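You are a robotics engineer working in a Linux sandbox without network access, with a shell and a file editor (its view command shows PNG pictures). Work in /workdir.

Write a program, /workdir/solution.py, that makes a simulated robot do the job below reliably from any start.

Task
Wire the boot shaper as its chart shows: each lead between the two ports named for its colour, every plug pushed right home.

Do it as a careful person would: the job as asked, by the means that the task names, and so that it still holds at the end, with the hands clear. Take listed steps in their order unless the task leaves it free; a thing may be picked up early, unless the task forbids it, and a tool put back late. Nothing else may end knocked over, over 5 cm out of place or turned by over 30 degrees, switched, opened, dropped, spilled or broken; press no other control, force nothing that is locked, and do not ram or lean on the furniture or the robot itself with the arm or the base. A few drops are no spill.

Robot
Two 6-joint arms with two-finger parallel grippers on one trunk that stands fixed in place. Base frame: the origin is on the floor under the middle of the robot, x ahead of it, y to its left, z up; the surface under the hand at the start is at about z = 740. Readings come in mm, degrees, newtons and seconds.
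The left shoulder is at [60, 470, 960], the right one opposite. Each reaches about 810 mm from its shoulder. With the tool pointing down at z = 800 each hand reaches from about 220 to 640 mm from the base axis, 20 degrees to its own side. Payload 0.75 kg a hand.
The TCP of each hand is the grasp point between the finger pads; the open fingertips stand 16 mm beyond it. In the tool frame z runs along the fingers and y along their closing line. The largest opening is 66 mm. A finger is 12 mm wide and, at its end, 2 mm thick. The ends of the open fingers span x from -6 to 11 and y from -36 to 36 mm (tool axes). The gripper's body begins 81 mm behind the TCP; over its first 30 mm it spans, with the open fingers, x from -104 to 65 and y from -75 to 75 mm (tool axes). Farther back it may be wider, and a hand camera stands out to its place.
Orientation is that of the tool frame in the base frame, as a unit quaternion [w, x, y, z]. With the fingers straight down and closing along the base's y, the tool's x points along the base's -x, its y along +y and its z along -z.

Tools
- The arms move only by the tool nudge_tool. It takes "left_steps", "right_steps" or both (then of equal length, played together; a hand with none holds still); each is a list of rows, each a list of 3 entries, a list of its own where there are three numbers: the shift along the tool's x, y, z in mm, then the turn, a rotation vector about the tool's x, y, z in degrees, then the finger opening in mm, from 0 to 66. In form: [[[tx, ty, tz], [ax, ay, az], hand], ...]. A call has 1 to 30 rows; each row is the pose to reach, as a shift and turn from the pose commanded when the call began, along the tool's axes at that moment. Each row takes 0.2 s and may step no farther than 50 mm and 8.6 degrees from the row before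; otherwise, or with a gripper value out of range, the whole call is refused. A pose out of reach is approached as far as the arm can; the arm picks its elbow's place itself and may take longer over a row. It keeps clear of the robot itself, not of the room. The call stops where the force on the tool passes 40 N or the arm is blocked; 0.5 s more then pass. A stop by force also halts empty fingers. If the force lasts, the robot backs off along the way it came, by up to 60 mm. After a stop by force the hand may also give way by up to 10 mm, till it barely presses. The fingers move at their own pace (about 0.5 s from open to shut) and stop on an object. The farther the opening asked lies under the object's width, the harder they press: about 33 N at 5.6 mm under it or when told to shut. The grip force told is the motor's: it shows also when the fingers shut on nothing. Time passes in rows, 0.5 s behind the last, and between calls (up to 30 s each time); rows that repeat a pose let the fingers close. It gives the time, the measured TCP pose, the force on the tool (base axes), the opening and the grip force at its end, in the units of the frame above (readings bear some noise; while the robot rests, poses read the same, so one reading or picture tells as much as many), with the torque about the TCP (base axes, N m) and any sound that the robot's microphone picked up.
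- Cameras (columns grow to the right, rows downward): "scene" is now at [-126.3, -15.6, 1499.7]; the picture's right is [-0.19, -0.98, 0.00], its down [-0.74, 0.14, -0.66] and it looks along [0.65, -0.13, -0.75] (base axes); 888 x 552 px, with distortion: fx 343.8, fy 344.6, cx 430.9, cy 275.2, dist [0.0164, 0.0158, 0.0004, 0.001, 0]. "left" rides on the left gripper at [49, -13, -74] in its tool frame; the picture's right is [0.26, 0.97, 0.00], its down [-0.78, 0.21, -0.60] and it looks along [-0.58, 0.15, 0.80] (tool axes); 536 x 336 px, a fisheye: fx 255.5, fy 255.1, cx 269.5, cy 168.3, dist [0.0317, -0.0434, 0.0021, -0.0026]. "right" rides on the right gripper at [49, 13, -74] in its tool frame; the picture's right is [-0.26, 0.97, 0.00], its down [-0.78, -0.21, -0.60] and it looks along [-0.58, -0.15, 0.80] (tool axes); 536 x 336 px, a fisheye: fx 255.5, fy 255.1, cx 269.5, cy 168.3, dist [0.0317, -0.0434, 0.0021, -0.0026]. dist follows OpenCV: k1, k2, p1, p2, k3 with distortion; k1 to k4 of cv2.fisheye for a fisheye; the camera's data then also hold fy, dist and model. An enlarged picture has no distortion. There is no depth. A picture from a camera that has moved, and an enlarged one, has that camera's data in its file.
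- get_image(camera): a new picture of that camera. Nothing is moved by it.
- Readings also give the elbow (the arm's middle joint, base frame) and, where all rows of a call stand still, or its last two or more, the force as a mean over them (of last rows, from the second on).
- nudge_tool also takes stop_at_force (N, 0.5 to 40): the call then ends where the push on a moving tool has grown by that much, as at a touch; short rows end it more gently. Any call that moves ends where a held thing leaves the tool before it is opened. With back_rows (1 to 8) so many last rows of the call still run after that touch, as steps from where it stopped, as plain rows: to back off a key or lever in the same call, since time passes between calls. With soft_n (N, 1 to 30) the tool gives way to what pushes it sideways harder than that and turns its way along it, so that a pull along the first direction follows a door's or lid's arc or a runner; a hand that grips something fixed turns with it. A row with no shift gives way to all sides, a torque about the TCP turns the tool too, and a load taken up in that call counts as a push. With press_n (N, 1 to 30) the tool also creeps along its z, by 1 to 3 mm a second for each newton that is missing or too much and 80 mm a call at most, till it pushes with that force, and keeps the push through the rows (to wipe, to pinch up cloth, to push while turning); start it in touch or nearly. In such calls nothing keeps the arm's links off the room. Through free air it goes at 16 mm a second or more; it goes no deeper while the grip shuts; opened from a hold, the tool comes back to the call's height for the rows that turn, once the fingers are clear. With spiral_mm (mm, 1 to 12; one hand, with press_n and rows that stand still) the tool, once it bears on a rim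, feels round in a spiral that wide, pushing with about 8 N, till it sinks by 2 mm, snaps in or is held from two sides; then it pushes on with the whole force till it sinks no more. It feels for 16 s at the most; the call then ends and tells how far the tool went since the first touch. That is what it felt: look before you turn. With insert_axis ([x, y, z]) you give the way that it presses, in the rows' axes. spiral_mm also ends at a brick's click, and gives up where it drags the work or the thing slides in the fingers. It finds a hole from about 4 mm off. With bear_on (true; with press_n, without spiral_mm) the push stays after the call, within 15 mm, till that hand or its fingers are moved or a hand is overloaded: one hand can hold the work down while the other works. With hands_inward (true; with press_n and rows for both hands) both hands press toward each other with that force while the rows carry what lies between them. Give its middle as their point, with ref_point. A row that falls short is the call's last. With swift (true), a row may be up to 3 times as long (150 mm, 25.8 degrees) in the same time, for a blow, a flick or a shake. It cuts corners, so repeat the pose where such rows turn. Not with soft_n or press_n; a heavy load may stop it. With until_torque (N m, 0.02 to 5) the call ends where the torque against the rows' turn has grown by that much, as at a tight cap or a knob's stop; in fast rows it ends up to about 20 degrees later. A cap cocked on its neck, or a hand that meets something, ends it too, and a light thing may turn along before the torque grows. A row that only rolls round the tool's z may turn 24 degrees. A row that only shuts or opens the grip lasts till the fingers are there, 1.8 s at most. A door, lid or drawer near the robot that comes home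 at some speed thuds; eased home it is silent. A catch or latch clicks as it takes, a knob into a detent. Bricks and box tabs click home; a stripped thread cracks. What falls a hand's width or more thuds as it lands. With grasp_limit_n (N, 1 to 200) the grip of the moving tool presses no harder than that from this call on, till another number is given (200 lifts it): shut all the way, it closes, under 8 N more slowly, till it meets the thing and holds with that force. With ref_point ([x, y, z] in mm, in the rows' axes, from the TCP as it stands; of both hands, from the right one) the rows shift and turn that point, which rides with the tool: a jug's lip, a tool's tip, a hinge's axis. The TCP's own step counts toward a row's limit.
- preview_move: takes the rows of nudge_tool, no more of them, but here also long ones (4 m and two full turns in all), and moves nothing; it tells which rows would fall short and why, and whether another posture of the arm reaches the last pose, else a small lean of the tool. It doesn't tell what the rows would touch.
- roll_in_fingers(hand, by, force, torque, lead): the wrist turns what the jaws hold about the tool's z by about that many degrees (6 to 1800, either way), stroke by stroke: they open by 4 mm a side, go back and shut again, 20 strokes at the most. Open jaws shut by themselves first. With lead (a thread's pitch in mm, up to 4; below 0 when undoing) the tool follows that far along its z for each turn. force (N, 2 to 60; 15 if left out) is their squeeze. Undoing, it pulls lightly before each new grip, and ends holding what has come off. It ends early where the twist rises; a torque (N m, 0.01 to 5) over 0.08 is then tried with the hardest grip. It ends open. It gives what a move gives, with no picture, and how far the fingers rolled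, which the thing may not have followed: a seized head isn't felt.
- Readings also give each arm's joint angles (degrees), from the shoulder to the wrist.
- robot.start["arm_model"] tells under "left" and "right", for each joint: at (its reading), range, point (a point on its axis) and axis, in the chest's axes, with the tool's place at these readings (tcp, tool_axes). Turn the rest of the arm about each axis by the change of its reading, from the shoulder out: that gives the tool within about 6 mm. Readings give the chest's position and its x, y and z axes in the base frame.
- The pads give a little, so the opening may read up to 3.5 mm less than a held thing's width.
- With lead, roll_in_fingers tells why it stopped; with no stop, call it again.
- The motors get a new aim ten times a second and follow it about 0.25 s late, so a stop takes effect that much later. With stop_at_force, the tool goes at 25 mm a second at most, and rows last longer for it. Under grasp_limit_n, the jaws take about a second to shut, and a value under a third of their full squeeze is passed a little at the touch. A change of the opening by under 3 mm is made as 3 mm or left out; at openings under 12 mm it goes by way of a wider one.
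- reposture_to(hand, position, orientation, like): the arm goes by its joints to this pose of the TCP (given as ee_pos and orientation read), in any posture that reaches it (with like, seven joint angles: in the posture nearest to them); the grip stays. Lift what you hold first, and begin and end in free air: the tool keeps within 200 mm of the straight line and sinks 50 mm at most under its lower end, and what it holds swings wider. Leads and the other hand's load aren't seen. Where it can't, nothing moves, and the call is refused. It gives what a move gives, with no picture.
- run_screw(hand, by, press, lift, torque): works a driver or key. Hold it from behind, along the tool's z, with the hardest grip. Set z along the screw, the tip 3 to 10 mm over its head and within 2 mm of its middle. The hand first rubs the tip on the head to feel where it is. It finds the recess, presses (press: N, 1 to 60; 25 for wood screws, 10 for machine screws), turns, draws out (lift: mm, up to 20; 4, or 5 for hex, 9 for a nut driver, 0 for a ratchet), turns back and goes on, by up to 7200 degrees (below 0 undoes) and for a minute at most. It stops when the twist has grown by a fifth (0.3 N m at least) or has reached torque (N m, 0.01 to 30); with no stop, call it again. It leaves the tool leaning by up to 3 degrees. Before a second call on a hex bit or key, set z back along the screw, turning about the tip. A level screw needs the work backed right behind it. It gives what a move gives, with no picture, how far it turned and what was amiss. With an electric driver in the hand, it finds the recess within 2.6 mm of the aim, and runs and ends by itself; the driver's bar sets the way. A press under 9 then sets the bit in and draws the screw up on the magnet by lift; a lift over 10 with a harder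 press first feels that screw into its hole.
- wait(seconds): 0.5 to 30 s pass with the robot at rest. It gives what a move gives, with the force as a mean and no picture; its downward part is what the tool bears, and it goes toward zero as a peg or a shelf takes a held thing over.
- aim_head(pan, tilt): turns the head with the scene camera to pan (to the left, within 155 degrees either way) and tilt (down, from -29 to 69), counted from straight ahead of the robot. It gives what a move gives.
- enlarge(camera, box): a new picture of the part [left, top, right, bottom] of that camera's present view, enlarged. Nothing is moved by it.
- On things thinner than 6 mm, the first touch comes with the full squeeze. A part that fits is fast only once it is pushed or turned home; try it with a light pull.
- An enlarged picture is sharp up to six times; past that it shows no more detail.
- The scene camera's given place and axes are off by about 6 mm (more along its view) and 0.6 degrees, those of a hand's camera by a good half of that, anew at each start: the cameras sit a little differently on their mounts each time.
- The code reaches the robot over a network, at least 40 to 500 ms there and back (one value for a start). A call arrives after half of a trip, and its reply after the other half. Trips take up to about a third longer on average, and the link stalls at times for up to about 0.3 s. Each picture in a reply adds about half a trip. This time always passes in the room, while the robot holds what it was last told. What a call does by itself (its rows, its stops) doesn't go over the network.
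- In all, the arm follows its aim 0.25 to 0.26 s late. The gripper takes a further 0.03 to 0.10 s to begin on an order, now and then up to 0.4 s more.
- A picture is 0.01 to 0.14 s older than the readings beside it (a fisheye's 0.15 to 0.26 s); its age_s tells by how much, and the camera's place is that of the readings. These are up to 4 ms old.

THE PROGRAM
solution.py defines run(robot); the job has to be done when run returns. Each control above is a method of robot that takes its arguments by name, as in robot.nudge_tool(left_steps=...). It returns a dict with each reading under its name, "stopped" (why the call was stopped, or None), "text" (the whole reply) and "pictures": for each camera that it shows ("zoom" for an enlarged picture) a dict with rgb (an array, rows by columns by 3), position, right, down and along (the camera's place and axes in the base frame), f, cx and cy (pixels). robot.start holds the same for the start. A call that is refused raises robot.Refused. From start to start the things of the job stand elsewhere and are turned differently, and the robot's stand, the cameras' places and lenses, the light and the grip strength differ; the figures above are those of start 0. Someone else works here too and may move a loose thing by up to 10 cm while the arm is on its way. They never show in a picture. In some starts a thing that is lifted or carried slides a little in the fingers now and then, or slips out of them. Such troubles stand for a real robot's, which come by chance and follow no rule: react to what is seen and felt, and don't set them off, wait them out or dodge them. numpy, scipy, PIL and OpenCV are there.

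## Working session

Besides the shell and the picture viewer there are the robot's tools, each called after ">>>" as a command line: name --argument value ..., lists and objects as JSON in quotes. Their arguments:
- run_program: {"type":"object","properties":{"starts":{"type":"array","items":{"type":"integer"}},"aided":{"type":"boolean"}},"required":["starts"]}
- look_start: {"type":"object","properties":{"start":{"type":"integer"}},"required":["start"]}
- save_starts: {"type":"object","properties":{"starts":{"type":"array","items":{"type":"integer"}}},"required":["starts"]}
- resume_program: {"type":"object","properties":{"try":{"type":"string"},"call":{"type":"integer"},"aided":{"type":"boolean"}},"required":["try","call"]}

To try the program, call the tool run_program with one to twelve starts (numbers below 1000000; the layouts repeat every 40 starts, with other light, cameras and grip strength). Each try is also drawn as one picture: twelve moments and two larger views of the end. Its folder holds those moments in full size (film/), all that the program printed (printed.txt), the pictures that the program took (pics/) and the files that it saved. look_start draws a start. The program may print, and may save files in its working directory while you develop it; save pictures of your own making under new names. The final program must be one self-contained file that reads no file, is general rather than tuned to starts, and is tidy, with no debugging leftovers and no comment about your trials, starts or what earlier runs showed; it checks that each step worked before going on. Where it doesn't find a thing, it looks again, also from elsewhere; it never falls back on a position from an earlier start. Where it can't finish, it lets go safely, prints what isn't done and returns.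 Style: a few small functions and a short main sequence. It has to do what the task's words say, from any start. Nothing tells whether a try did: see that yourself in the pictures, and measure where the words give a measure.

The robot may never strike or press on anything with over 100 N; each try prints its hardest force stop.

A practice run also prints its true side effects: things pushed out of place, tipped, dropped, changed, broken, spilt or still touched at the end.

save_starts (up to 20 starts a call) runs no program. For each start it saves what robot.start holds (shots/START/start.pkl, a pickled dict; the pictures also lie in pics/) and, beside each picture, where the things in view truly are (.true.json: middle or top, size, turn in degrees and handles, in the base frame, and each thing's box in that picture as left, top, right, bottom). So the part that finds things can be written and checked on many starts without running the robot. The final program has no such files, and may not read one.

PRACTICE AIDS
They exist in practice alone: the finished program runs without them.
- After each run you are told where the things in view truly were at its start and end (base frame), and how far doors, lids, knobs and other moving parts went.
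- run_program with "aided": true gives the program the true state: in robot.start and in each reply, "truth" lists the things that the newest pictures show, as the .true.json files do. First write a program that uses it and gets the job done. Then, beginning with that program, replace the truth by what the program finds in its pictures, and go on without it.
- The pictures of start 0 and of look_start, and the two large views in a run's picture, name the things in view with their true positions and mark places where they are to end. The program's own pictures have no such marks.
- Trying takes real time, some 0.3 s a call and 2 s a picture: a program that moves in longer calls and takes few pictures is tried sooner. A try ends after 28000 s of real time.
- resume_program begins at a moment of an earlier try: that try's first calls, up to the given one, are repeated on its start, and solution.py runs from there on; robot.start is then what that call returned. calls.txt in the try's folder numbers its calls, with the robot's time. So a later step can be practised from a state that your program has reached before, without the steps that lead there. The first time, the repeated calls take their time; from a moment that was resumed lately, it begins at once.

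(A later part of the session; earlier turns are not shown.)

```bash
cd /workdir && cat src/60*
```

```text
# ---------------------------------------------------------------- planning

SPAN = 320.0  # a carried plug drags its mate along from this far
SLACK = 255.0  # how far from its port the other end of a lead can be carried
TETHER = 195.0  # and how near it is drawn when it is let go
BACK = 90.0
TILTS = (72, 55, 90)
BODY, NECK, CABLE, NOSE = 3, 23, 45, -24  # how far behind a plug's middle the fingers take it
PIVOT, LIMIT = 30.0, 700.0  # costs
PAD = np.array([3.0, 0.0, 9.5])


def cheapest(options):
    return min(options, key=lambda option: option[0], default=(np.inf, None))


class Grasp:
    """A way to take a lying plug: the angle from its pin to the fingers, the hand's yaw about it, its roll, and where."""

    def __init__(self, colour, tilt=55, yaw=0, roll=0, rear=BODY):
        self.colour, self.tilt, self.rear, self.turned = colour, tilt, rear, 180 * (abs(yaw) > 90)
        self.pivotable = rear == BODY and not self.turned
        self.insertable = self.pivotable and tilt == 55 and abs(roll) < 20
        self.kind = tilt, self.turned, self.pivotable, self.insertable
        width, skew = {BODY: WIDTH[colour], NOSE: 4.0}.get(rear, 7.0), np.radians(abs(abs(yaw) - self.turned))
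        self.opening = width / np.cos(skew) + 12 * np.tan(skew) + (11 if rear == NOSE else 14)
        R = about(2, yaw) @ about(0, roll) @ about(1, tilt - 90) @ about(0, 180)
        tips = np.array(list(product((-2, 8), (-width / 2 - 3, width / 2 + 3), (16,)))) @ R.T
        self.tool = Pose((*((-rear, 0, 0) - R @ PAD)[:2], 2.5 - WIDTH[colour] / 2 - tips[:, 2].min()), R)
        self.points, self.margins = hand_points(self.opening)
        self.cost = (50 + 2 * abs(roll)) * skew + 1.5 * abs(roll) + 1.5 * abs(rear - BODY)

    @cached_property
    def squared(self):
        """The grasp once the fingers have squared the plug."""
        return Grasp(self.colour, self.tilt, self.turned, 0, self.rear)


@cache
def all_grasps(colour):
    slants = [*product((0, -15, 15, -30, 30), (0, -15, 15)), (0, -30), (0, 30)]
    ways = product(TILTS, (0, 180), slants, (BODY, NECK, CABLE, NOSE))
    grasps = [Grasp(colour, tilt, turned + yaw, roll, rear) for tilt, turned, (yaw, roll), rear in ways]
    return sorted(grasps, key=lambda grasp: grasp.cost)


def strain(hand, tool, back=BACK):
    """The cost of the postures at this tool pose and on the way in along the fingers; infinite out of range."""
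    postures = [inverse(hand, tool @ Pose((0, 0, -d))) for d in (0, back)]
    if any(q is None for q in postures) or np.abs(postures[0] - postures[1]).max() > 70:
        return np.inf
    spare = min(np.min([q - JOINT_RANGES[:, 0], JOINT_RANGES[:, 1] - q]) for q in postures)
    return np.inf if spare < 2 else 2 * max(14 - spare, 0)


def grasp_cost(cell, hand, target, grasp):
    """How awkward this grasp is on a plug, or a piece of cable, that lies so; infinite where it cannot be done."""
    tool = target @ grasp.tool
    cost = strain(hand, tool)
    if cost == np.inf:
        return cost
    points = tool(grasp.points)
    way = np.array([points, points - 40 * tool.R[:, 2]])
    rooms = cell.room(way) - grasp.margins
    if rooms.min() < -1 or (points[:, 2] - 2 * grasp.margins).min() < BENCH - 9:
        return np.inf
    others = [other((x, 0, 0)) for colour, plugs in cell.loose.items() for other in plugs for x in range(-20, 11 + int(PIN[colour]), 10)
              if np.linalg.norm(other.p - target.p) > 8]
    crowding = max(14 - np.linalg.norm(points[:, None] - others, axis=2).min(), 0) if others else 0
    repeats = sum(np.linalg.norm(tool.p - taken.p) < 15 and np.trace(tool.R.T @ taken.R) > 2.9 for taken in cell.taken)
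    return cost + grasp.cost + 4 * max(12 - rooms.min(), 0) + 25 * max(2 - rooms.min(), 0) + 6 * crowding + 120 * repeats


def adjusted(cell, hand, target, grasp, seen):
    """The best grasp of this kind, for which the hand need not turn much, on a target that proves to point as seen."""
    planned, target = target @ grasp.tool, Pose(target.p, seen.R)
    if angle(planned.R[:, 1], (target @ grasp.tool).R[:, 1]) < 6:
        return grasp
    cost, grasp = cheapest((grasp_cost(cell, hand, target, other) + np.linalg.norm(turn_vector(planned.R.T @ target.R @ other.tool.R)) / 2, other)
                           for other in all_grasps(grasp.colour) if other.kind == grasp.kind)
    if cost == np.inf:
        raise Trouble("there is no room for the hand")
    return grasp


def upright(disc, azimuth, gap=0.0):
    """A plug's pose over a port, its upper face toward a hand that points this way; at gap 0 it is home."""
    return Pose(disc((0, 0, HALF_BODY + gap)), axes(-disc.R[:, 2], -heading(azimuth)))


def stance(cell, hand, port, held):
    """The cost and azimuth of the best way for this hand to put a plug, held so, into the port."""
    (points, margins), best = hand_points(28.0), (np.inf, None)
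    for azimuth in range(-130, 131, 5):
        tool = upright(cell.port(port), azimuth) @ held.inv
        cost = strain(hand, tool, 110.0)
        if cost < np.inf:
            clear = (cell.room(tool(points)) - margins)[points[:, 2] < -10].min()
            cost += 3 * max(70 - inverse(hand, tool)[2], 0) + 3 * max(10 - clear, 0) + abs(azimuth) / 5
            best = cheapest([best, (cost if clear > -3 else np.inf, azimuth)])
    return best


def distance(a, b):
    """On the level."""
    return np.hypot(*(a - b)[:2])


def trailing(cell, plug, point, slack=SPAN):
    """Where a loose plug comes to lie when its mate is taken to the point, and the cost of that."""
    way = (plug.p - point) * (1, 1, 0)
    drag = np.linalg.norm(way) - slack
    if drag <= 0:
        return plug, 0.2 * max(-0.3 * slack - drag, 0)
    end = Pose(plug.p - drag * unit(way), axes(way, UP))
    return end, 0.15 * drag + 70 * (cell.room(np.linspace(plug.p, end.p, 8)[1:]).min() < 10)


Move = namedtuple("Move", "hand target grasp spot port by_cable", defaults=[False])


class Plan:
    """Weighs what to do next with a lead.

    In a move, a hand takes a plug or the cable and goes to a spot on the bench, to a port, or by the one to the other.
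    """

    def __init__(self, cell, colour):
        self.cell, self.colour, self.ports, self.anchor = cell, colour, cell.due_ports(colour), cell.anchor(colour)
        self.pressing, self.slanted, self.steep = (Grasp(colour, tilt) for tilt in (45, 55, 90))
        self.stances = {}
        for port in self.ports:
            costs = {hand: stance(cell, hand, port, self.slanted.tool.inv)[0] for hand in HANDS}
            self.stances |= {(hand, port): cost - min(costs.values()) for hand, cost in costs.items() if cost < np.inf}

    def takes(self, target):
        """The cost, hand and grasp of the cheapest workable grasp of each kind."""
        kinds = {}
        for grasp, hand in product(all_grasps(self.colour), HANDS):
            kind = hand, grasp.kind
            best = kinds.get(kind, (np.inf,))
            if grasp.cost < best[0]:
                kinds[kind] = cheapest([best, (grasp_cost(self.cell, hand, target, grasp), hand, grasp)])
        return [take for take in kinds.values() if take[0] < np.inf]

    def onward(self, hand, mate):
        """The cost and name of the best port for a plug in this hand, with what that does to the mate."""
        ways = []
        for port in self.ports:
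            cost, point = self.stances.get((hand, port), np.inf), self.cell.port(port).p
            if mate and cost < np.inf:
                end, drag = trailing(self.cell, mate, point, TETHER)
                cost += drag + 2.5 * max(55 - self.cell.room(end.p), 0) + 2 * max(170 - distance(mate.p, point), 0)
            ways.append((cost, port))
        return cheapest(ways)

    def within(self, point, length):
        return self.anchor is None or distance(point, self.anchor) < length

    def free_points(self, room):
        """Points of the bench that have this much room and that the lead can reach."""
        grid = self.cell.bench(BENCH + WIDTH[self.colour] / 2)[:-170:22, ::30].reshape(-1, 3)
        grid = grid[(self.cell.room(grid) > room) & (grid[:, 0] > max(PLATFORM_EDGE + 80, self.cell.rig.p[0] - 280))]
        return [point for point in grid if self.within(point, SLACK)]

    def places(self, plug, mate):
        """The cost of bringing the plug to each free point, its pose there in line with its cable, and the mate's."""
        others = [other.p for plugs in self.cell.loose.values() for other in plugs if other is not plug]
        cables = self.cell.bench(BENCH)[sum(self.cell.cables[colour] for colour in CHART if colour != self.colour) > 0][::10]
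        for point in self.free_points(45):
            end, cost = trailing(self.cell, mate or plug @ Pose((-240, 0, 0)), point)
            tail = end.p if self.anchor is None else self.anchor
            cost = cost if self.anchor is None else 0.3 * max(180 - distance(point, tail), 0)
            cost += 0.08 * distance(point, plug.p) + 0.5 * max(80 - self.cell.room(point), 0)
            cost += sum(1.5 * max(70 - distance(point, other), 0) for other in others)
            cost += 1.5 * (40 - np.linalg.norm(cables - point, axis=1).min(initial=40))
            yield cost, Pose(point, axes((point - tail) * (1, 1, 0), UP)), mate and end

    def pivot(self, hand, places):
        """The cost, spot and port of the best way for this hand to swivel its plug on the bench and go on to a port."""
        best = (LIMIT, None, None)
        for cost, place, mate in places:
            onward, port = self.onward(hand, mate) if cost < best[0] else (np.inf, None)
            for yaw in range(-105, 106, 15):
                taut = 0 if self.anchor is None else max(distance(place.p, self.anchor) + 0.6 * abs(yaw) - SLACK + 20, 0)
                total = PIVOT + cost + onward + 0.3 * abs(yaw) + taut
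                if total < best[0]:
                    laid = place @ Pose(R=about(2, yaw))
                    best = cheapest([best, (total + grasp_cost(self.cell, hand, laid, self.pressing), laid @ self.pressing.tool, port)])
        return best

    def prospect(self, plug, mate):
        """The cost of going on with a plug that is to lie so, which its cable may swing either way."""
        costs = np.full(3, 260 + 0.3 * min(abs(plug.p[1] - self.cell.port(port).p[1]) for port in self.ports))
        for hand in {hand for hand, _ in self.stances}:
            takes = [min(grasp_cost(self.cell, hand, plug @ Pose(R=about(2, yaw)), grasp) + extra
                         for grasp, extra in ((self.slanted, 0), (self.steep, PIVOT + 20))) for yaw in (-30, 0, 30)]
            costs = np.minimum(costs, self.onward(hand, mate)[0] + np.array(takes))
        return costs.mean()

    def insertion(self, plug, mate, takes, places):
        """The best move that ends with this plug in a port."""
        best = (LIMIT, None)
        for hand in {hand for hand, _ in self.stances}:
            onward, port = self.onward(hand, mate)
            for kind, (cost, spot, port) in (("insertable", (onward, None, port)), ("pivotable", self.pivot(hand, places))):
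                best = cheapest([best] + [(cost + take, Move(hand, plug, grasp, spot, port))
                                          for take, by, grasp in takes if by == hand and getattr(grasp, kind)])
        return best

    def relocation(self, plug, takes, places, limit):
        """The best move, under this cost, that lays the plug where the lead is easier to go on with."""
        best = (limit, None)
        for cost, place, mate in places:
            if cost + min(take[0] for take in takes) < best[0] and distance(place.p, plug.p) > 50 and self.within(place.p, TETHER + 10):
                cost += min(self.prospect(place, mate), self.prospect(mate, place) if mate else np.inf)
                for (take, hand, grasp), yaw in product(takes, (0, -25, 25, -50, 50)):
                    total, laid = cost + take + 0.5 * abs(yaw), place @ Pose(R=about(2, yaw))
                    if total < best[0]:
                        total += grasp_cost(self.cell, hand, laid, grasp.squared) - grasp.squared.cost
                        best = cheapest([best, (total, Move(hand, plug, grasp, laid @ grasp.squared.tool, None))])
        return best

    def plug_move(self):
        """The best move of one of the loose plugs, or None."""
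        plugs, best, toll = self.cell.loose[self.colour], (LIMIT, None), 70 + 15 * self.cell.tries[self.colour]
        for plug in plugs:
            mate, takes = next((other for other in plugs if other is not plug), None), self.takes(plug)
            if takes:
                places = sorted(self.places(plug, mate), key=lambda place: place[0])
                best = cheapest([best, self.insertion(plug, mate, takes, places)])
                cost, move = self.relocation(plug, takes, places, best[0] - toll if best[1] else LIMIT)
                best = (cost + toll, move) if move else best
        return best[1]

    def tug(self):
        """A move that takes the cable near an end that is hidden or hemmed in, and draws that end into the open; or None."""
        cell, plugs, best = self.cell, self.cell.loose[self.colour], (np.inf, None)
        points = cell.bench(BENCH + WIDTH[self.colour] / 2)[cell.cables[self.colour] > 0]
        if not len(points):
            return None
        if len(plugs) == len(cell.open_ports(self.colour)):
            end = plugs[cell.tries[self.colour] % len(plugs)].p
        else:
            known = [plug.p for plug in plugs] + ([] if self.anchor is None else [self.anchor])
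            end = points[(cell.room(points) - sum(np.linalg.norm(points - point, axis=1) for point in known)).argmin()]
        shifts = sorted((point - end for point in self.free_points(70) if distance(point, end) > 70), key=np.linalg.norm)[:12]
        for piece in sorted(cable_poses(points), key=lambda piece: distance(piece.p, end)):
            far = (0.6 if self.anchor is None else 3) * abs(distance(piece.p, end) - 50)
            for (take, hand, grasp), shift in product(self.takes(piece) if far < best[0] else (), shifts):
                laid, cost = piece.shifted(shift * (1, 1, 0)), far + take + 0.3 * np.linalg.norm(shift) + (90 - grasp.tilt)
                if cost < best[0] and grasp.rear == BODY and (self.within(laid.p, 190) or not self.within(piece.p, distance(laid.p, self.anchor))):
                    best = cheapest([best, (cost + grasp_cost(cell, hand, laid, grasp), Move(hand, piece, grasp, laid @ grasp.tool, None, True))])
        return best[1]
```

```bash
cd /workdir && cat src/70*; cat dev/log.py
```

```text
# ---------------------------------------------------------------- handling a plug

SWAYS = ((0, 0), (0, 0), (7, 0), (-7, 0), (0, 7), (0, -7))
FORCES = (21, 25, 29, 32, 32)
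GIVE = 0.15  # mm to a newton that the arm bends without its readings showing it
SHOULDER_GRIP = (-26.5, 0, 0)
LOOSE = 4  # N: a squeeze that lets a plug swivel between the fingers


def find_plug(arm, colour, guess):
    """The lying plug as the hand's camera shows it round about guess, or None. It may stand on its pin's tip."""
    view = arm.look()
    ray = unit(guess.p - view.pose.p)
    ways = ((8, 0, 0), (0, 0, 0), (-8, 0, 0), (-2, 45, 0), (-8, 0, 20), (-14, 0, 42))
    guesses = [pose @ Pose(R=turn((roll, pitch, 0))) for depth, roll, pitch in ways for pose in swung(guess.shifted(depth * ray))]
    pose, rating = sight(view, colour, guesses, arm.fingers(), (3, 2, 4, 7, 6, 4))
    return level(pose) if rating @ WEIGHTS > 2.2 and angle(level(pose).R[:, 0], guess.R[:, 0]) < 30 else None


def find_cable(cell, arm, colour, guess):
    """The piece of cable nearest to guess that the hand's camera shows, or None."""
    view, grid = arm.look(), plane(guess.p[:2] - 70, guess.p[:2] + 70, guess.p[2])
    pieces = [Pose(piece.p, axes(piece.R[:, 0] * np.sign(piece.R[:, 0] @ guess.R[:, 0]), UP))
              for piece in cable_poses(grid[cell.trace(view, grid, arm.fingers())[colour] > 0])]
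    return cheapest((distance(piece.p, guess.p) + angle(piece.R[:, 0], guess.R[:, 0]) / 2, piece) for piece in pieces
                    if angle(piece.R[:, 0], guess.R[:, 0]) < 35)[1]


def locate(cell, arm, move, guess):
    """The move's target as the hand's camera shows it."""
    colour = move.grasp.colour
    seen = find_cable(cell, arm, colour, guess) if move.by_cable else find_plug(arm, colour, guess)
    if seen is None or distance(seen.p, move.target.p) > 50:
        cell.misses.append((colour, move.target))
        raise Trouble("it is not where it was seen")
    return seen


def pick(cell, arm, move):
    """Closes in on the move's target under the hand's camera and takes it. Returns how far off it lay."""
    arm.opening = move.grasp.opening
    cell.travel(arm, move.target @ move.grasp.tool @ Pose((0, 0, -BACK)))
    seen = locate(cell, arm, move, move.target)
    grasp = adjusted(cell, arm.hand, move.target, move.grasp, seen)
    arm.opening = grasp.opening
    arm.glide((seen @ grasp.tool @ Pose((0, 0, -25))).shifted(10 * UP), step=15)
    seen = locate(cell, arm, move, seen)
    cell.shifts.append(cell.shift + seen.p - move.target.p)
    arm.glide((seen @ grasp.tool).shifted(10 * UP), step=10, free=False)
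    arm.touch_down(seen @ grasp.tool)
    arm.grip(0)
    if arm.gap > 1.38 * WIDTH[grasp.colour] or arm.gap < 2 and grasp.rear in (BODY, NECK) and not move.by_cable:
        raise Trouble(f"the fingers closed to {arm.gap} mm")
    return (seen.p - move.target.p) * (1, 1, 0)


def lift(arm):
    arm.glide((arm.pose @ Pose((0, 0, -20))).shifted(25 * UP))


def set_down(cell, arm, spot):
    """Carries what the hand holds to this tool pose and presses it on the bench, held so loosely that it lies flat."""
    rise = spot.R[:, 2] / spot.R[2, 2]
    cell.travel(arm, spot.shifted(18 * rise + 27 * UP), load=np.array([0, 0, 45]))
    arm.glide(spot.shifted(18 * rise))
    arm.grip(0, LOOSE)
    arm.touch_down(spot, rise)


def let_go(arm, colour):
    """Opens the fingers and draws them off along their length."""
    arm.grip(min(max(arm.gap + 4, WIDTH[colour] + 13), 66))
    arm.glide(arm.pose @ Pose((0, 0, -55)), step=12, free=False)


def find_port(cell, view, port):
    """The port's disc in the hand's picture, told from its neighbours by the pattern of all ports; None if in doubt."""
    names, matches = sorted(PORTS, key=lambda name: name != port), []
    for y in range(-56, 57, 28):
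        rig, contrasts = match_rig(view, cell.rig.shifted((0, y, 0)), (15, 12, 10, 2, 2, 3), names)
        disc = rig @ Pose((*PORTS[port], DECK))
        matches.append(((distance(disc.p, cell.port(port).p) / 45) ** 2 - np.tanh(2 * contrasts).sum(), disc, contrasts[0]))
    cost, disc, contrast = cheapest(matches)
    rival = cheapest(match for match in matches if distance(match[1].p, disc.p) > 35)[0]
    return disc if contrast > 0.3 and rival > cost + 0.8 else None


def follow_disc(view, guess, spread, hiding, afield):
    """The disc's pose and the share of its rim that is seen; where that is small, it may be looked for farther afield."""
    spread, ray = (spread, spread, spread, 2.5, 2.5, 0.1), unit(guess.p - view.pose.p)
    fits = [fit(view, DISC, guess, spread, hiding)]
    if afield and fits[0][1] < 0.9:
        radius = int(9 * view.f[0] / np.linalg.norm(guess.p - view.pose.p))
        starts = seek(view, DISC, [guess.shifted(depth * ray) for depth in range(-30, 31, 6)], hiding, radius)
        fits += [fit(view, DISC, start, spread, hiding) for start in starts[:3]]
    pose, shares = max(fits, key=lambda found: found[1][0] - np.linalg.norm(found[0].p - guess.p) / 200)
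    return pose, shares[0]


class Insertion:
    """A plug in the fingers and the port that it goes into, both as the hand's camera last showed them."""

    def __init__(self, cell, arm, colour, port):
        self.cell, self.arm, self.colour, self.port, self.pin = cell, arm, colour, port, PIN[colour]
        self.held, self.disc, self.standing, self.azimuth = Grasp(colour).tool.inv, cell.port(port), None, None

    def tool(self, gap):
        """The tool's pose that holds the plug upright over its hole, this far from home."""
        return upright(self.disc, self.azimuth, gap) @ self.held.inv

    def offset(self, x):
        """Where this point of the plug's axis is, from the middle of the disc."""
        return self.disc.inv(self.arm.pose(self.held((x, 0, 0))))

    def gap(self):
        return self.offset(HALF_BODY)[2]

    def check_grip(self):
        if self.arm.gap < 2:
            raise Trouble("the plug slipped out of the fingers")

    def see_hold(self):
        """Finds how the plug lies in the fingers, and tells whether it can go into the port like that."""
        self.check_grip()
        arm = self.arm
        guesses = [arm.pose @ self.held @ Pose((-d, 0, d), about(1, pitch)) for d in (-6, 0, 6, 12) for pitch in range(-24, 25, 12)]
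        pose, rating = sight(arm.look(), self.colour, guesses, arm.fingers(), (3, 1.5, 3, 3, 6, 2))
        self.held = arm.pose.inv @ pose
        along, _, above = self.held.inv(PAD)
        return rating @ WEIGHTS > 2.2 and 33 < angle(self.held.R[:, 0], UP) < 72 and along < 8 and -10 < above < 7.5

    def look(self, spread=1.2, box=(150, 0, 390, 260)):
        """Follows the disc and the plug, which has either stayed in the fingers or stayed in the hole, in a new picture."""
        arm, shape, free = self.arm, plug_shape(self.colour), self.gap() > self.pin
        view, side, plug = arm.look(box), spread if arm.opening else 0.7, arm.pose @ self.held
        self.disc, share = follow_disc(view, self.disc, spread + 2, arm.fingers() + [plug(part) for part, _ in shape], free)
        fits = [fit(view, shape, guess, (spread, side, spread, 1, 2 * spread, 1.5 * side), arm.fingers(),
                    keep=lambda points: self.disc.inv(guess(points))[:, 2] > 1)
                for guess in [plug] + ([] if free else [self.disc @ self.standing])]
        plug, shares = max(fits, key=lambda found: found[1] @ WEIGHTS)
        self.held, self.standing = arm.pose.inv @ plug, self.disc.inv @ plug
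        if shares[0] < 0.4 or share < 0.5 and free:
            raise Trouble("the plug or the port is not to be seen")
        return view

    def crossed(self, view):
        """Whether the picture shows another lead's cable on the disc."""
        rgb = view.sample(view.project(self.disc([[r * heading(a) + 2 * UP for a in range(0, 360, 10)] for r in (5, 8, 11)])))
        return any((strength(rgb, colour) > 0.15).sum() > 10 for colour in SPANNED if colour != self.colour)

    def approach(self):
        """Carries the plug to just over its port."""
        arm, cell = self.arm, self.cell
        self.azimuth = stance(cell, arm.hand, self.port, self.held)[1]
        if self.azimuth is None:
            raise Trouble("the hand cannot get at the port")
        outward = np.sign(PORTS[self.port][1]) or np.sign(SHOULDERS[arm.hand][1])
        lookout = upright(self.disc, self.azimuth) @ Grasp(self.colour, 44).tool @ Pose((22, 0, -110))
        for side in (35, -25, 70):
            cell.travel(arm, lookout @ Pose((0, side * outward, 0)), load=self.held((HALF_BODY + self.pin, 0, 0)))
            self.check_grip()
            if disc := find_port(cell, arm.look(None), self.port):
                break
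        else:
            raise Trouble(f"{self.port} cannot be told from its neighbours")
        self.disc = disc
        self.look(2.5, (110, 0, 430, 260))
        arm.glide(self.tool(self.pin + 14).shifted(-10 * heading(self.azimuth)))
        if self.crossed(self.look(1.5)):
            self.sweep()

    def align(self, ahead):
        """Brings the pin's tip just over the hole, or this far beyond it."""
        shift = ahead * heading(self.azimuth)
        for _ in range(4):
            self.arm.glide(self.tool(self.pin + 3).shifted(shift), step=5)
            self.check_grip()
            self.look()
            if np.linalg.norm((self.offset(HALF_BODY + self.pin) - shift @ self.disc.R)[:2]) < 1.3:
                break
        return shift

    def enter(self):
        """Puts the pin into the hole, trying a little nearer and farther where it lands on the rim."""
        for ahead in (0, 0, 1.2, -1.2, 2.2, -2.2):
            shift = self.align(ahead)
            tool = self.tool(self.pin - 8).shifted(shift)
            self.arm.glide(tool, step=2, free=False)
            for force in (6, 14):
                self.arm.push(tool, -force * UP)
                self.look(2)
                if self.gap() < self.pin - 5 or self.arm.snapped:
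                    return True
                if self.gap() > self.pin - 2:
                    break
        return False

    def sliding(self, since):
        """Whether the fingers have slid along the plug since they held it so, or would meet the deck before it is home."""
        tips = self.disc.inv(self.tool(0)(np.vstack([part for part, _ in finger_shape(self.arm.gap)])))
        return tips[:, 2].min() < 1 or (self.held.inv(PAD) - since.inv(PAD))[0] > 7

    def home(self):
        """A plug that pinches a cable may snap, too, but stands 2 to 3 mm proud."""
        return self.arm.snapped and self.gap() < 1.5

    def press(self, entry, force, sway=(0, 0)):
        """Pushes the plug down its hole from where the tool entered it."""
        arm, down = self.arm, -self.disc.R[:, 2]
        depth = (arm.pose.p - entry.p) @ down + max(self.gap() - self.pin / 3, 0) + GIVE * force
        arm.push(entry.shifted(depth * down), np.r_[sway, 0] + force * down)
        if arm.snapped:
            arm.relax()
            self.standing = Pose(HALF_BODY * UP, self.standing.R)
        self.look(2)

    def seat(self):
        """Sways the plug under a light push until it slides, then pushes harder and harder until it is home."""
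        entry, held = self.arm.pose, self.held
        for sway in SWAYS:
            self.press(entry, 15, sway)
            if self.sliding(held) or self.gap() < 0.3 * self.pin + 1:
                entry = self.arm.pose if any(sway) else entry
                break
        for force in FORCES:
            if self.home() or self.sliding(held) or self.gap() > self.pin:
                break
            self.press(entry, force)
        self.arm.relax()

    def take_neck(self):
        """Leaves the plug standing in its hole and takes it by the neck, so that the fingers bear on its shoulders."""
        arm, R = self.arm, self.tool(0).R
        arm.grip(WIDTH[self.colour] + 12)
        for _ in range(4):
            arm.glide(Pose((self.disc @ self.standing)(SHOULDER_GRIP) - R @ PAD, R), step=5)
            self.held = arm.pose.inv @ self.disc @ self.standing
            self.look(2.5)
            if np.abs(self.held.inv(PAD) - SHOULDER_GRIP).max() < 1.8:
                break
        arm.grip(0)
        self.look(2.5)

    def draw_out(self):
        """Pulls the plug straight up, harder and harder, and tells whether it came out of its hole."""
        for force in (12, *FORCES):
            if self.gap() < 0.6 * self.pin:
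                self.arm.push(self.arm.pose, force * UP, ease=False)
                self.arm.relax()
                self.look(2.5)
        if self.gap() < 0.6 * self.pin:
            return False
        self.arm.glide(self.tool(self.pin + 8), step=5, free=False)
        self.arm.snapped = False
        self.look(2)
        return True

    def sweep(self):
        """Circles the pin's tip outward over the disc, to push off a cable that lies there."""
        self.align(0)
        spiral = [self.tool(self.pin).shifted(min(4 + a / 25, 24) * heading(a)) for a in range(0, 900, 30)]
        self.arm.follow([self.arm.solve(pose) for pose in spiral + [self.tool(self.pin + 12)]], free=False)
        self.look(2.5)

    def drive_home(self):
        """Enters the plug and seats it. Where it jams it is taken by the neck; where it stops just short, tried anew."""
        for round in range(4):
            if 4 < self.gap() < self.pin - 2 or self.gap() <= 4 and not self.draw_out():
                self.take_neck()
            else:
                if round:
                    self.sweep()
                if not self.enter():
                    continue
            self.seat()
            if self.home():
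                return
        if not self.arm.snapped:
            self.draw_out()
        raise Trouble(f"the plug did not go right home in {self.port}")

    def run(self):
        """A plug that has snapped in, or that will not come out again, is left in its port."""
        self.arm.snapped = False
        self.approach()
        try:
            self.drive_home()
        finally:
            if not self.home():
                self.cell.failed.add(self.port)
            if not self.arm.snapped:
                self.arm.glide(self.tool(self.pin + 20), step=5, free=False)
            if self.arm.snapped or self.gap() < 0.6 * self.pin:
                self.cell.home.add(self.port)
                let_go(self.arm, self.colour)


# ================= dev logging (monkeypatches; not part of the final program)
import pickle, time as _time, traceback
np.set_printoptions(precision=1,suppress=True,linewidth=250)
_L=open('log.txt','w',buffering=1); _S={'n':0,'t':0,'truth':None,'fits':[],'col':'red','real':_time.time()}
def log(*a): print(f"{_S['t']:6.1f}",*a,file=_L)
def _f(p):
    if p is None: return 'None'
    return f"({p.p[0]:.0f},{p.p[1]:.0f},{p.p[2]:.0f} y{np.degrees(np.arctan2(p.R[1,0],p.R[0,0])):.0f} p{np.degrees(np.arcsin(p.R[2,0])):.0f})"
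def _tr(col):
    return ' '.join(f"{np.array(x['centre']).astype(int).tolist()}t{x.get('tilt')}" for x in (_S['truth'] or []) if x['name']==col+' plug')
class _Spy:
    def __init__(s,r): s._r=r
    def __getattr__(s,k):
        v=getattr(s._r,k)
        if k in('start','Refused') or not callable(v): return v
        def call(**kw):
            r=v(**kw); _S['t']=r.get('t',_S['t'])
            if r.get('pictures') and 'truth' in r: _S['truth']=r['truth']
            ex=[l for l in r['text'].split('\n') if not l.startswith(('t:','left_','right_','chest','head','left joints','right joints','stops so far'))]
            if ex and (k not in('enlarge','get_image') or 'heard' in r['text']): log('     !',' | '.join(ex).replace('; the commanded pose now lies on the row\'s line, as far along as the tool got','').replace('the force on the tool','F').replace('; the commanded pose is now the measured one','').replace('(the readings are from after the stop)','').replace('F changed by as much as was asked','touch')[:260])
            return r
        return call
def _save(view,tag,items,marks=()):
    _S['n']+=1; name=f"v{_S['n']:03d}_{_S['col']}_{tag}"
    im=(255*(view.rgb[...,::-1].clip(0,255)/255)**.7).astype(np.uint8).copy()
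    for shape,pose,hid,col in items:
        for q in view.project(pose(outline(view,shape,pose,hid)[0]))[::2]: cv2.circle(im,(int(q[0]*16),int(q[1]*16)),14,col,-1,cv2.LINE_AA,4)
    for p,col in marks:
        q=view.project(p)
        if np.abs(q).max()<5000: cv2.drawMarker(im,(int(q[0]),int(q[1])),col,cv2.MARKER_CROSS,7)
    cv2.imwrite(name+'.jpg',im)
    d=dict(view.__dict__); d['pose']=(view.pose.p,view.pose.R); d['rgb']=cv2.imencode('.png',view.rgb.clip(0,255).astype(np.uint8))[1]
    pickle.dump((d,[(g.p,g.R,sp,h,r.p,r.R,sh) for _,g,sp,h,r,sh in _S['fits']],_S.pop('extra',None)),open(name+'.vw','wb'))
    _S['fits'].clear()
    return name[:4]
_fit=fit
def fit(view,shape,guess,spread,hiding=(),**k):
    r=_fit(view,shape,guess,spread,hiding,**k); _S['view']=view; _S['fits'].append((shape,guess,spread,hiding,r[0],r[1])); return r
def _wrap(owner,name,after=None,before=None,always=False):
    f=owner[name] if isinstance(owner,dict) else getattr(owner,name)
    def g(*a,**k):
        if before: before(*a,**k)
        try: r=f(*a,**k)
        except Exception:
            if always: after(None,*a,**k)
            raise
        if after: after(r,*a,**k)
        return r
    if isinstance(owner,dict): owner[name]=g
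    else: setattr(owner,name,g)
_G=globals(); _clear=lambda *a,**k:_S['fits'].clear()
_wrap(Arm,'look',lambda r,*a,**k:_S.__setitem__('view',r))
def _a_sight(r,view,colour,guesses,hiding=(),spread=None):
    p,s=r; _S['rating']=s
    if spread:
        guess=guesses[10] if len(guesses)>20 else guesses[7]; _S['extra']=(guess.p,guess.R,hiding)
        _S['vn']=_save(view,'sight' if len(guesses)>20 else 'held',[(plug_shape(colour),p,hiding,(255,255,0) if s@WEIGHTS>2.2 else (0,0,255))])
        if len(guesses)>20: log('   sight',_S['vn'],_f(p),'d',p.p-guess.p,np.round(s*100).astype(int))
    else: _S.setdefault('conf',[]).append(f"{_f(p)}{s@WEIGHTS:.1f}/{s[0]:.2f}")
_wrap(_G,'sight',_a_sight,_clear)
def _a_cable(r,cell,arm,colour,guess):
    _S['extra']=(guess.p,guess.R,arm.fingers())
    log('   cable',_save(_S['view'],'cable',[],[(guess.p,(0,0,255))]+([(r((x,0,0)),(255,255,0)) for x in (-8,0,8)] if r else [])),_f(r),'guess',_f(guess))
_wrap(_G,'find_cable',_a_cable)
def _heldtxt(I,sh):
    d=Grasp(I.colour).tool@I.held; return f"pad {I.held.inv(PAD)} tilt {angle(I.held.R[:,0],UP):.0f} rot {turn_vector(d.R).round().astype(int)} {np.round(sh*100).astype(int)}"
_wrap(Insertion,'see_hold',lambda r,I:log('   held',_S['vn'],r,_heldtxt(I,_S['rating']),'gap',I.arm.gap))
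def _a_look(r,I,*a,**k):
    D=[f for f in _S['fits'] if f[0] is DISC]; H=[f for f in _S['fits'] if f[0] is not DISC]
    if not H: return
    sh,g,sp,h,p,s=next(f for f in D if f[4] is I.disc); g=D[0][1]; P=I.arm.pose@I.held; hf=max(H,key=lambda f:f[5]@WEIGHTS)
    if len(D)>1: log('   SEEK',[int(f[5][0]*100) for f in D])
    log('   look',_save(_S['view'],'disc',[(sh,p,h,(0,0,255)),(hf[0],hf[4],hf[3],(255,255,0))]),_heldtxt(I,hf[5]),'disc d',p.p-g.p,int(s[0]*100),'tip',I.offset(14+I.pin)[:2],'gap %.1f'%I.gap(),'lean',(-(p.inv@P).R[:2,0]*57.3).round().astype(int),'tz',[(int(x['centre'][2]),x.get('tilt')) for x in (_S['truth'] or []) if x['name']==I.colour+' plug' and np.hypot(*(np.array(x['centre'])-p.p)[:2])<60])
_wrap(Insertion,'look',_a_look,_clear,True)
_wrap(Arm,'push',lambda r,arm,pose,force:log('    push',np.round(force).astype(int),'err',arm.pose.p-pose.p,'F',arm.reply[arm.hand+'_contact_force'],'g',arm.gap))
_wrap(Insertion,'enter',lambda r,I:log('  ENTERED',r,'az',I.azimuth,'q',I.arm.joints.astype(int)))
_wrap(Insertion,'run',lambda r,I:log('INSERTED',I.port,I.port in I.cell.home,'true',_tr(I.colour)))
_mr=match_rig
def match_rig(*a,**k):
    r=_mr(*a,**k); _S.setdefault('rigs',[]).append(r); return r
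def _a_port(r,cell,view,port):
    ms=[(rig((*PORTS[port],DECK))-cell.port(port).p,np.tanh(2*c).sum()) for rig,c in _S['rigs'][-5:]]
    if r is None: log('   DOUBT'); r=cell.port(port)
    _S['extra']=(cell.rig.p,cell.rig.R,port,set(cell.home))
    log('   port',_save(view,'port',[],[(r((*(np.array(PORTS[n])-PORTS[port]),0)),(0,0,255) if n==port else (255,255,0)) for n in PORTS]),port,'off',r.p-cell.port(port).p,' '.join(f"{o[1]:.0f}:{s:.2f}" for o,s in ms))
_wrap(_G,'find_port',_a_port)
_wrap(Arm,'calibrate',lambda r,a:log('calib',a.hand,a.camera_error,np.round(max(f[5].sum() for f in _S['fits']),2),_save(_S['view'],'cal',[(finger_shape(a.gap),a.pose@Pose(a.camera_error),(),(255,255,0))])),_clear)
def _a_follow(r,a,route,*x,**k):
    g=forward(a.hand,route[-1]); e=a.pose.p-g.p
    if np.linalg.norm(e)>(6 if len(route)<8 else 14) and 'stop_at_force' not in k: log('     move',len(route),a.pose.p,'err',e,'rot',turn_vector(a.pose.R@g.R.T),'sag',a.sag,'' if k.get('free',True) else 'touch')
_wrap(Arm,'follow',_a_follow)
_wrap(Arm,'touch_down',lambda r,a,p,*x:log('    down',a.pose.p,'err',a.pose.p-p.p,'F',a.reply[a.hand+'_contact_force'],'dt %.1f'%(_S['t']-_S['t0']),'g',a.gap),lambda *a:_S.__setitem__('t0',_S['t']))
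_wrap(Arm,'grip',lambda r,a,o,sq=200:log('     grip',round(o),sq,'->',a.gap,a.reply[a.hand+'_finger_force'],a.pose.p))
def _a_lead(r,c): _S['col']=r
_wrap(_G,'next_lead',_a_lead)
def _a_confirm(r,c,colour,view=None):
    n=_save(view or c.view,'scene',[(plug_shape(k),p,(),(255,0,255) if k!=colour else (255,255,0)) for k in c.loose for p in c.loose[k]])
    log('SURVEY' if view is None else 'SEARCH',n,colour,' '.join(_f(p) for p in c.loose[colour]),'| true',_tr(colour))
    log('   conf',' '.join(_S.pop('conf',[])))
_wrap(Cell,'confirm',_a_confirm)
def _a_best(r,c,colour):
    if r: log('PLAN',r.hand,'CABLE'*r.by_cable,_f(r.target),f"t{r.grasp.tilt}/{r.grasp.turned}{'' if r.grasp.rear==BODY else 'r%d'%r.grasp.rear} c{r.grasp.cost:.0f} ->",_f(r.spot@(Grasp(colour) if r.port else r.grasp.squared).tool.inv) if r.spot else '',r.port or '')
_wrap(_G,'choose_move',_a_best)
_wrap(_G,'adjusted',lambda r,c,h,t,g,s:r is g or log('   adjusted c%.0f'%r.cost))
_wrap(Insertion,'fast',lambda r,I:log('  FAST',r))
_wrap(Insertion,'sweep',None,lambda *a:log('  SWEEP'))
_wrap(Insertion,'take_neck',None,lambda *a:log('  NECK'))
_wrap(_G,'recover',None,lambda *a:log('  RECOVER',repr(__import__('sys').exc_info()[1])[:150]))
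_adv=advance
def advance(cell):
    try:
        cell.clear()
        pickle.dump((cell.home,cell.tries,cell.shift,cell.shifts,(cell.rig.p,cell.rig.R),{h:(a.sag,a.camera_error,a.opening) for h,a in cell.arms.items()}),open(f"state_{_S['t']:.1f}.pkl",'wb'))
        _adv(cell)
    except Exception as e:
        log('TROUBLE',repr(e)[:200])
        if not isinstance(e,Trouble):
            log(traceback.format_exc())
            if not isinstance(e,cell.robot.Refused): raise
        _S['bad']=_S.get('bad',0)+(.3 if 'no way' in repr(e) else 1)
        if _S['bad']>=_S.get('cap',8): raise _Enough()
        raise Trouble('')
    if sum(cell.tries.values())>=28 and len(cell.home)<10: raise _Enough()
class _Enough(Exception): pass
def print(*a,file=None,_p=print,**k):
    if file or not a[0].startswith('A step'): _p(*a,file=file,**k)
_run=run
def run(robot):
    try: _run(_Spy(robot))
    except _Enough: log('CAPPED')
    except Exception: log('CRASH',traceback.format_exc()); print('CRASH',traceback.format_exc()[-600:])
    log('END real',int(_time.time()-_S['real']))
```

```bash
cd /workdir && ls runs | tail -30 | tr '\n' ' '; echo; grep -c "pop" runs/*/log.txt 2>/dev/null | grep -v ':0' | tr '\n' ' '; echo; cat dev/t47.py; cat dev/seg.sh
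```

```text
025_start5 025_start9 026_start12 026_start31 027_start1 027_start10 027_start12 027_start18 027_start2 027_start22 027_start3 027_start31 027_start4 027_start6 027_start8 027_start9 029_start1 029_start3 030_start11 030_start13 030_start14 030_start15 030_start16 030_start17 030_start19 030_start20 030_start21 030_start23 030_start24 030_start25 
runs/023_start0/log.txt:1 runs/023_start31/log.txt:1 runs/027_start12/log.txt:1 runs/029_start3/log.txt:2 runs/030_start13/log.txt:28 runs/030_start16/log.txt:1 runs/030_start19/log.txt:5 runs/030_start20/log.txt:1 runs/030_start21/log.txt:11 runs/030_start23/log.txt:2 runs/030_start24/log.txt:2 
exec(open('/workdir/dev/viz.py').read())
import re,sys
def wrapped(view,plug,colour):
    probes=view.project(plug([(x,y,0) for x in range(16,27) for y in (-4,-2,0,2,4)]))
    c=hull(view,plug(plug_shape(colour)[0][0]))[1]; clear=np.array([cv2.pointPolygonTest(c,p,True)<-3 for p in probes.tolist()])
    rgb=view.sample(probes[None])[0]
    return max(((strength(rgb,k)>.15)&clear).sum() for k in SPANNED)
ims=[];res=[]
for d in sorted(glob.glob('runs/02[5-9]_*')+glob.glob('runs/03*')):
    L=open(d+'/log.txt').read().split('\n'); looks=None
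    for l in L:
        p=l.split()
        if len(p)<3: continue
        if p[1]=='port': looks=[]
        if p[1]=='look' and looks is not None: looks.append(p[2])
        if looks and len(looks)==3:
            out=[]
            for n in looks:
                f=glob.glob(f'{d}/{n}*.vw')[0]; v,fits=loadr(f[:-3]); pl=max([x for x in fits if len(x[4])==3],key=lambda x:x[4]@WEIGHTS); out.append(wrapped(v,pl[3],f.split('_')[-2]))
                if len(out)==2: keep=v,pl
            looks=None; res.append(out); v,pl=keep
            if sorted(out)[1]>4:
                im=(255*(v.rgb[...,::-1].clip(0,255)/255)**.7).astype(np.uint8); u=np.clip(v.project(pl[3]((18,0,0))).astype(int),110,min(im.shape[:2])-110); im=im[u[1]-110:u[1]+110,u[0]-110:u[0]+110].copy()
                cv2.putText(im,f'{d[6:8]}/{d[14:]} {n} {[int(o) for o in out]}',(2,12),0,.45,(0,255,255)); ims.append(im)
print(len(res),len(ims)); grid(ims[:32],8,'tmp/a.png')
#!/bin/bash
# seg.sh run t0 t1 [grep]
awk -v a=$2 -v b=$3 '$1>=a && $1<=b' runs/$1/log.txt | sed 's/  */ /g; s/\[ /[/g; s/ \]/]/g; s/\. / /g; s/\.\]/]/g' | grep -E "${4:-.}" | cut -c1-190
```

```bash
cd /workdir && for r in 023_start0 023_start31 027_start12 030_start20; do echo == $r; grep -B7 -A2 "pop" runs/$r/log.txt | sed 's/  */ /g' | cut -c1-200; done
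```

```text
== 023_start0
1887.4 sight v242 (330,71,741 y171 p-8) d [-1.5 -3. -4.6] [99 99 99]
1890.6 sight v243 (329,67,741 y172 p-5) d [-1.5 -3.7 -0. ] [ 99 100 96]
1895.0 ! stopped in row 2 (left hand): touch
1895.0 down [334.7 71.4 756.3] err [-1.6 1.2 4.2]
1896.7 grip 0 -> 11.2 [334.4 71.5 756.8]
1898.7 move 3 [344.1 76.7 807.3] err [-1.2 1.1 9.2] rot [ 0.8 0.5 -0.2] sag [-0. -1.3 -0.2 0. 0.1 -0.1] 
1898.7 held v244 [ 0.7 -0.5 -2.6] [ 0 11 -1] [ 80 84 100] gap 11.2
1905.4 ! heard: pop
1905.4 port v245 LEFT FORM PROBE off [ 0.4 -17.9 3.8] -22:1.06 -18:1.04 37:1.19
1905.4 look v246 held [ 0.4 -0.8 -3.8] [ 0 9 -1] [100 89 100] disc d [-1.2 -2.1 1.4] 100 tip [-75.3 39.7] gap 78.5 lean [4 3] tz []
== 023_start31
 907.6 move 4 [ 520.8 -311.2 826.4] err [ 2.1 11.1 11.7] rot [ 0.8 -1.6 1.8] sag [-2.1 0.5 -0.3 0.5 -0.5 0.1] 
 907.6 look v159 held [-4.7 0.2 2.2] [ 0 -13 0] [ 93 94 100] disc d [ 0.3 0.1 -0.1] 65 tip [ 2.3 11.9] gap 28.9 lean [-1 -1] tz [(826, 3)]
 909.5 move 4 [ 521.4 -311.6 826.3] err [ 2.5 10.5 11.8] rot [ 0.3 -1.6 1.8] sag [-2.5 1.4 -0.3 1.4 -0.5 0. ] 
 909.5 look v160 held [-4.6 0.1 2.4] [ -1 -13 0] [ 79 97 100] disc d [ 0.1 -0.3 -0.1] 65 tip [ 2.7 11.8] gap 28.9 lean [-1 0] tz [(826, 3)]
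 912.0 ! stopped in row 6 (right hand): F passed its limit at 40 N 
 913.6 move 3 [ 521. -312.8 827.7] err [ 1.7 10.2 -3.7] rot [1.5 0.3 1.2] sag [-2.5 1.4 -0.3 1.4 -0.5 0. ] touch
 913.6 RECOVER Trouble('the right arm was held up: stopped in row 6 (right hand): the force on the tool passed its limit at 40 N (the readings are from after the sto
 921.3 ! heard: pop
 929.0 move 61 [ 504.5 -166.1 827.1] err [ 9.9 -20.3 -17.7] rot [ 0.4 1.7 -3.3] sag [-2.5 0.2 -0.6 1.4 -0.5 0. ] 
 930.4 move 2 [ 508.7 -164.1 814.2] err [ 14.1 -18.3 -3.6] rot [ 1.5 0.6 -3.3] sag [-0.5 -0.1 -0.6 0.6 0.3 -0.3] 
== 027_start12
 943.7 grip 25 200 -> 16.5 0.2 [301.6 180. 847.4]
 945.9 move 5 [312.3 159.6 894.5] err [ 0.3 -5.3 -4.7] rot [-0.9 -0.4 0.2] sag [ 0. -1.7 -0.2 -0.2 -0.1 0.2] touch
 945.9 TROUBLE Trouble('the left arm was held up: stopped in row 3 (left hand): the force on the tool passed its limit at 44 N (the readings are from after the stop); the commanded pose is now the mea
 947.5 ! stopped in row 3 (left hand): F passed its limit at 40 N 
 947.5 TROUBLE Trouble('the left arm was held up: stopped in row 3 (left hand): the force on the tool passed its limit at 40 N (the readings are from after the stop); the commanded pose is now the mea
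 950.3 ! stopped in row 5 (left hand): F passed its limit at 40 N 
 950.3 TROUBLE Trouble('the left arm was held up: stopped in row 5 (left hand): the force on the tool passed its limit at 40 N (the readings are from after the stop); the commanded pose is now the mea
 952.1 ! heard: pop | stopped in row 4 (left hand): F passed its limit at 40 N 
 952.1 TROUBLE Trouble('the left arm was held up: stopped in row 4 (left hand): the force on the tool passed its limit at 40 N (the readings are from after the stop); the commanded pose is now the mea
 957.5 SURVEY v117 green | true [304, 165, 749]t75 [509, -63, 763]t28
== 030_start20
 638.7 sight v081 (418,-162,752 y-167 p-14) d [-1.3 -1. 0.6] [100 98 99]
 647.5 down [ 424. -160.3 756.5] err [-0.3 0.2 -6.3] F [1.3, 1.9, 6.2] dt 5.8 g 29.1
 649.1 grip 0 200 -> 17.9 32.5 [ 424.1 -159.9 756.4]
 660.8 grip 0 4 -> 18.5 5.4 [ 395.3 -264.9 772.8]
 667.2 down [ 394.8 -288.7 750.9] err [-0.6 -4.2 -4.3] F [-6.9, -6.4, 4.5] dt 6.4 g 18.2
 668.6 grip 0 200 -> 17.9 32.3 [ 394.9 -288.8 750.8]
 670.4 held v082 True pad [ 0.9 0.5 -2.5] tilt 35 rot [-1 20 -2] [83 89 98] gap 17.9
 678.9 ! heard: pop
 678.9 port v083 RIGHT FORM HEAT off [ 0.8 5.9 -2.7] -49:1.76 6:2.56 6:2.66 6:2.64 61:1.17
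 678.9 look v084 pad [-1.1 0.3 1.2] tilt 41 rot [-1 14 -1] [67 20 80] disc d [-1.6 -0.9 0.2] 100 tip [-92.5 -12.8] gap 75.0 lean [-4 2] tz []
```

```bash
cd /workdir && dev/seg.sh 030_start20 520 760 'PLAN|SURVEY|move|!|port|held|INSERTED|TROUBLE' ; ls runs/030_start20/v07[6-9]*.jpg runs/030_start20/v08[0-6]*.jpg
```

```text
 557.7 SURVEY v069 yellow (289,-431,746 y-84 p0) (236,-193,746 y114 p0) | true [235, -194, 746]t90 [289, -438, 746]t90
 557.7 PLAN right (289,-431,746 y-84 p0) t55/0 c13 -> RIGHT FORM PROBE
 583.2 held v072 True pad [-2.7 -0.6 1.7] tilt 50 rot [1 5 0] [100 100 99] gap 11.2
 591.5 port v073 RIGHT FORM PROBE off [-5.1 6.4 -0.5] -49:2.67 2:3.54 5:3.66 6:3.62 63:2.05
 609.7 ! heard: snap
 613.1 move 4 [513.2 -281.9 807.7] err [-1.7 0.2 -10.6] rot [-0.1 1.4 0.1] sag [-0 -1.2 -0.6 0.1 0.1 0.1] touch
 618.9 INSERTED RIGHT FORM PROBE True true [387, -209, 747]t88 [527, -284, 798]t4
 626.9 SURVEY v079 blue (421,-163,748 y-168 p0) | true [410, -168, 751]t78 [532, -162, 793]t1
 626.9 PLAN right (421,-163,748 y-168 p0) t90/0 c0 -> (398,-298,748 y-89 p10) RIGHT FORM HEAT
 670.4 held v082 True pad [0.9 0.5 -2.5] tilt 35 rot [-1 20 -2] [83 89 98] gap 17.9
 678.9 ! heard: pop
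 678.9 port v083 RIGHT FORM HEAT off [0.8 5.9 -2.7] -49:1.76 6:2.56 6:2.66 6:2.64 61:1.17
 708.0 RECOVER Trouble('the plug or the port is not to be seen')
 727.6 TROUBLE Trouble('the plug or the port is not to be seen')
 734.6 SURVEY v092 blue (398,-292,748 y-132 p0) | true [395, -305, 747]t90 [535, -155, 792]t14
 734.6 PLAN right (398,-292,748 y-132 p0) t55/0 c26 -> RIGHT FORM HEAT
 758.0 held v095 True pad [-6 -0.7 1.4] tilt 56 rot [3 -1 1] [99 100 99] gap 14.0
runs/030_start20/v076_yellow_disc.jpg
runs/030_start20/v077_yellow_disc.jpg
runs/030_start20/v078_yellow_disc.jpg
runs/030_start20/v079_blue_scene.jpg
runs/030_start20/v080_blue_sight.jpg
runs/030_start20/v081_blue_sight.jpg
runs/030_start20/v082_blue_held.jpg
runs/030_start20/v083_blue_port.jpg
runs/030_start20/v084_blue_disc.jpg
runs/030_start20/v085_blue_disc.jpg
runs/030_start20/v086_blue_disc.jpg
```

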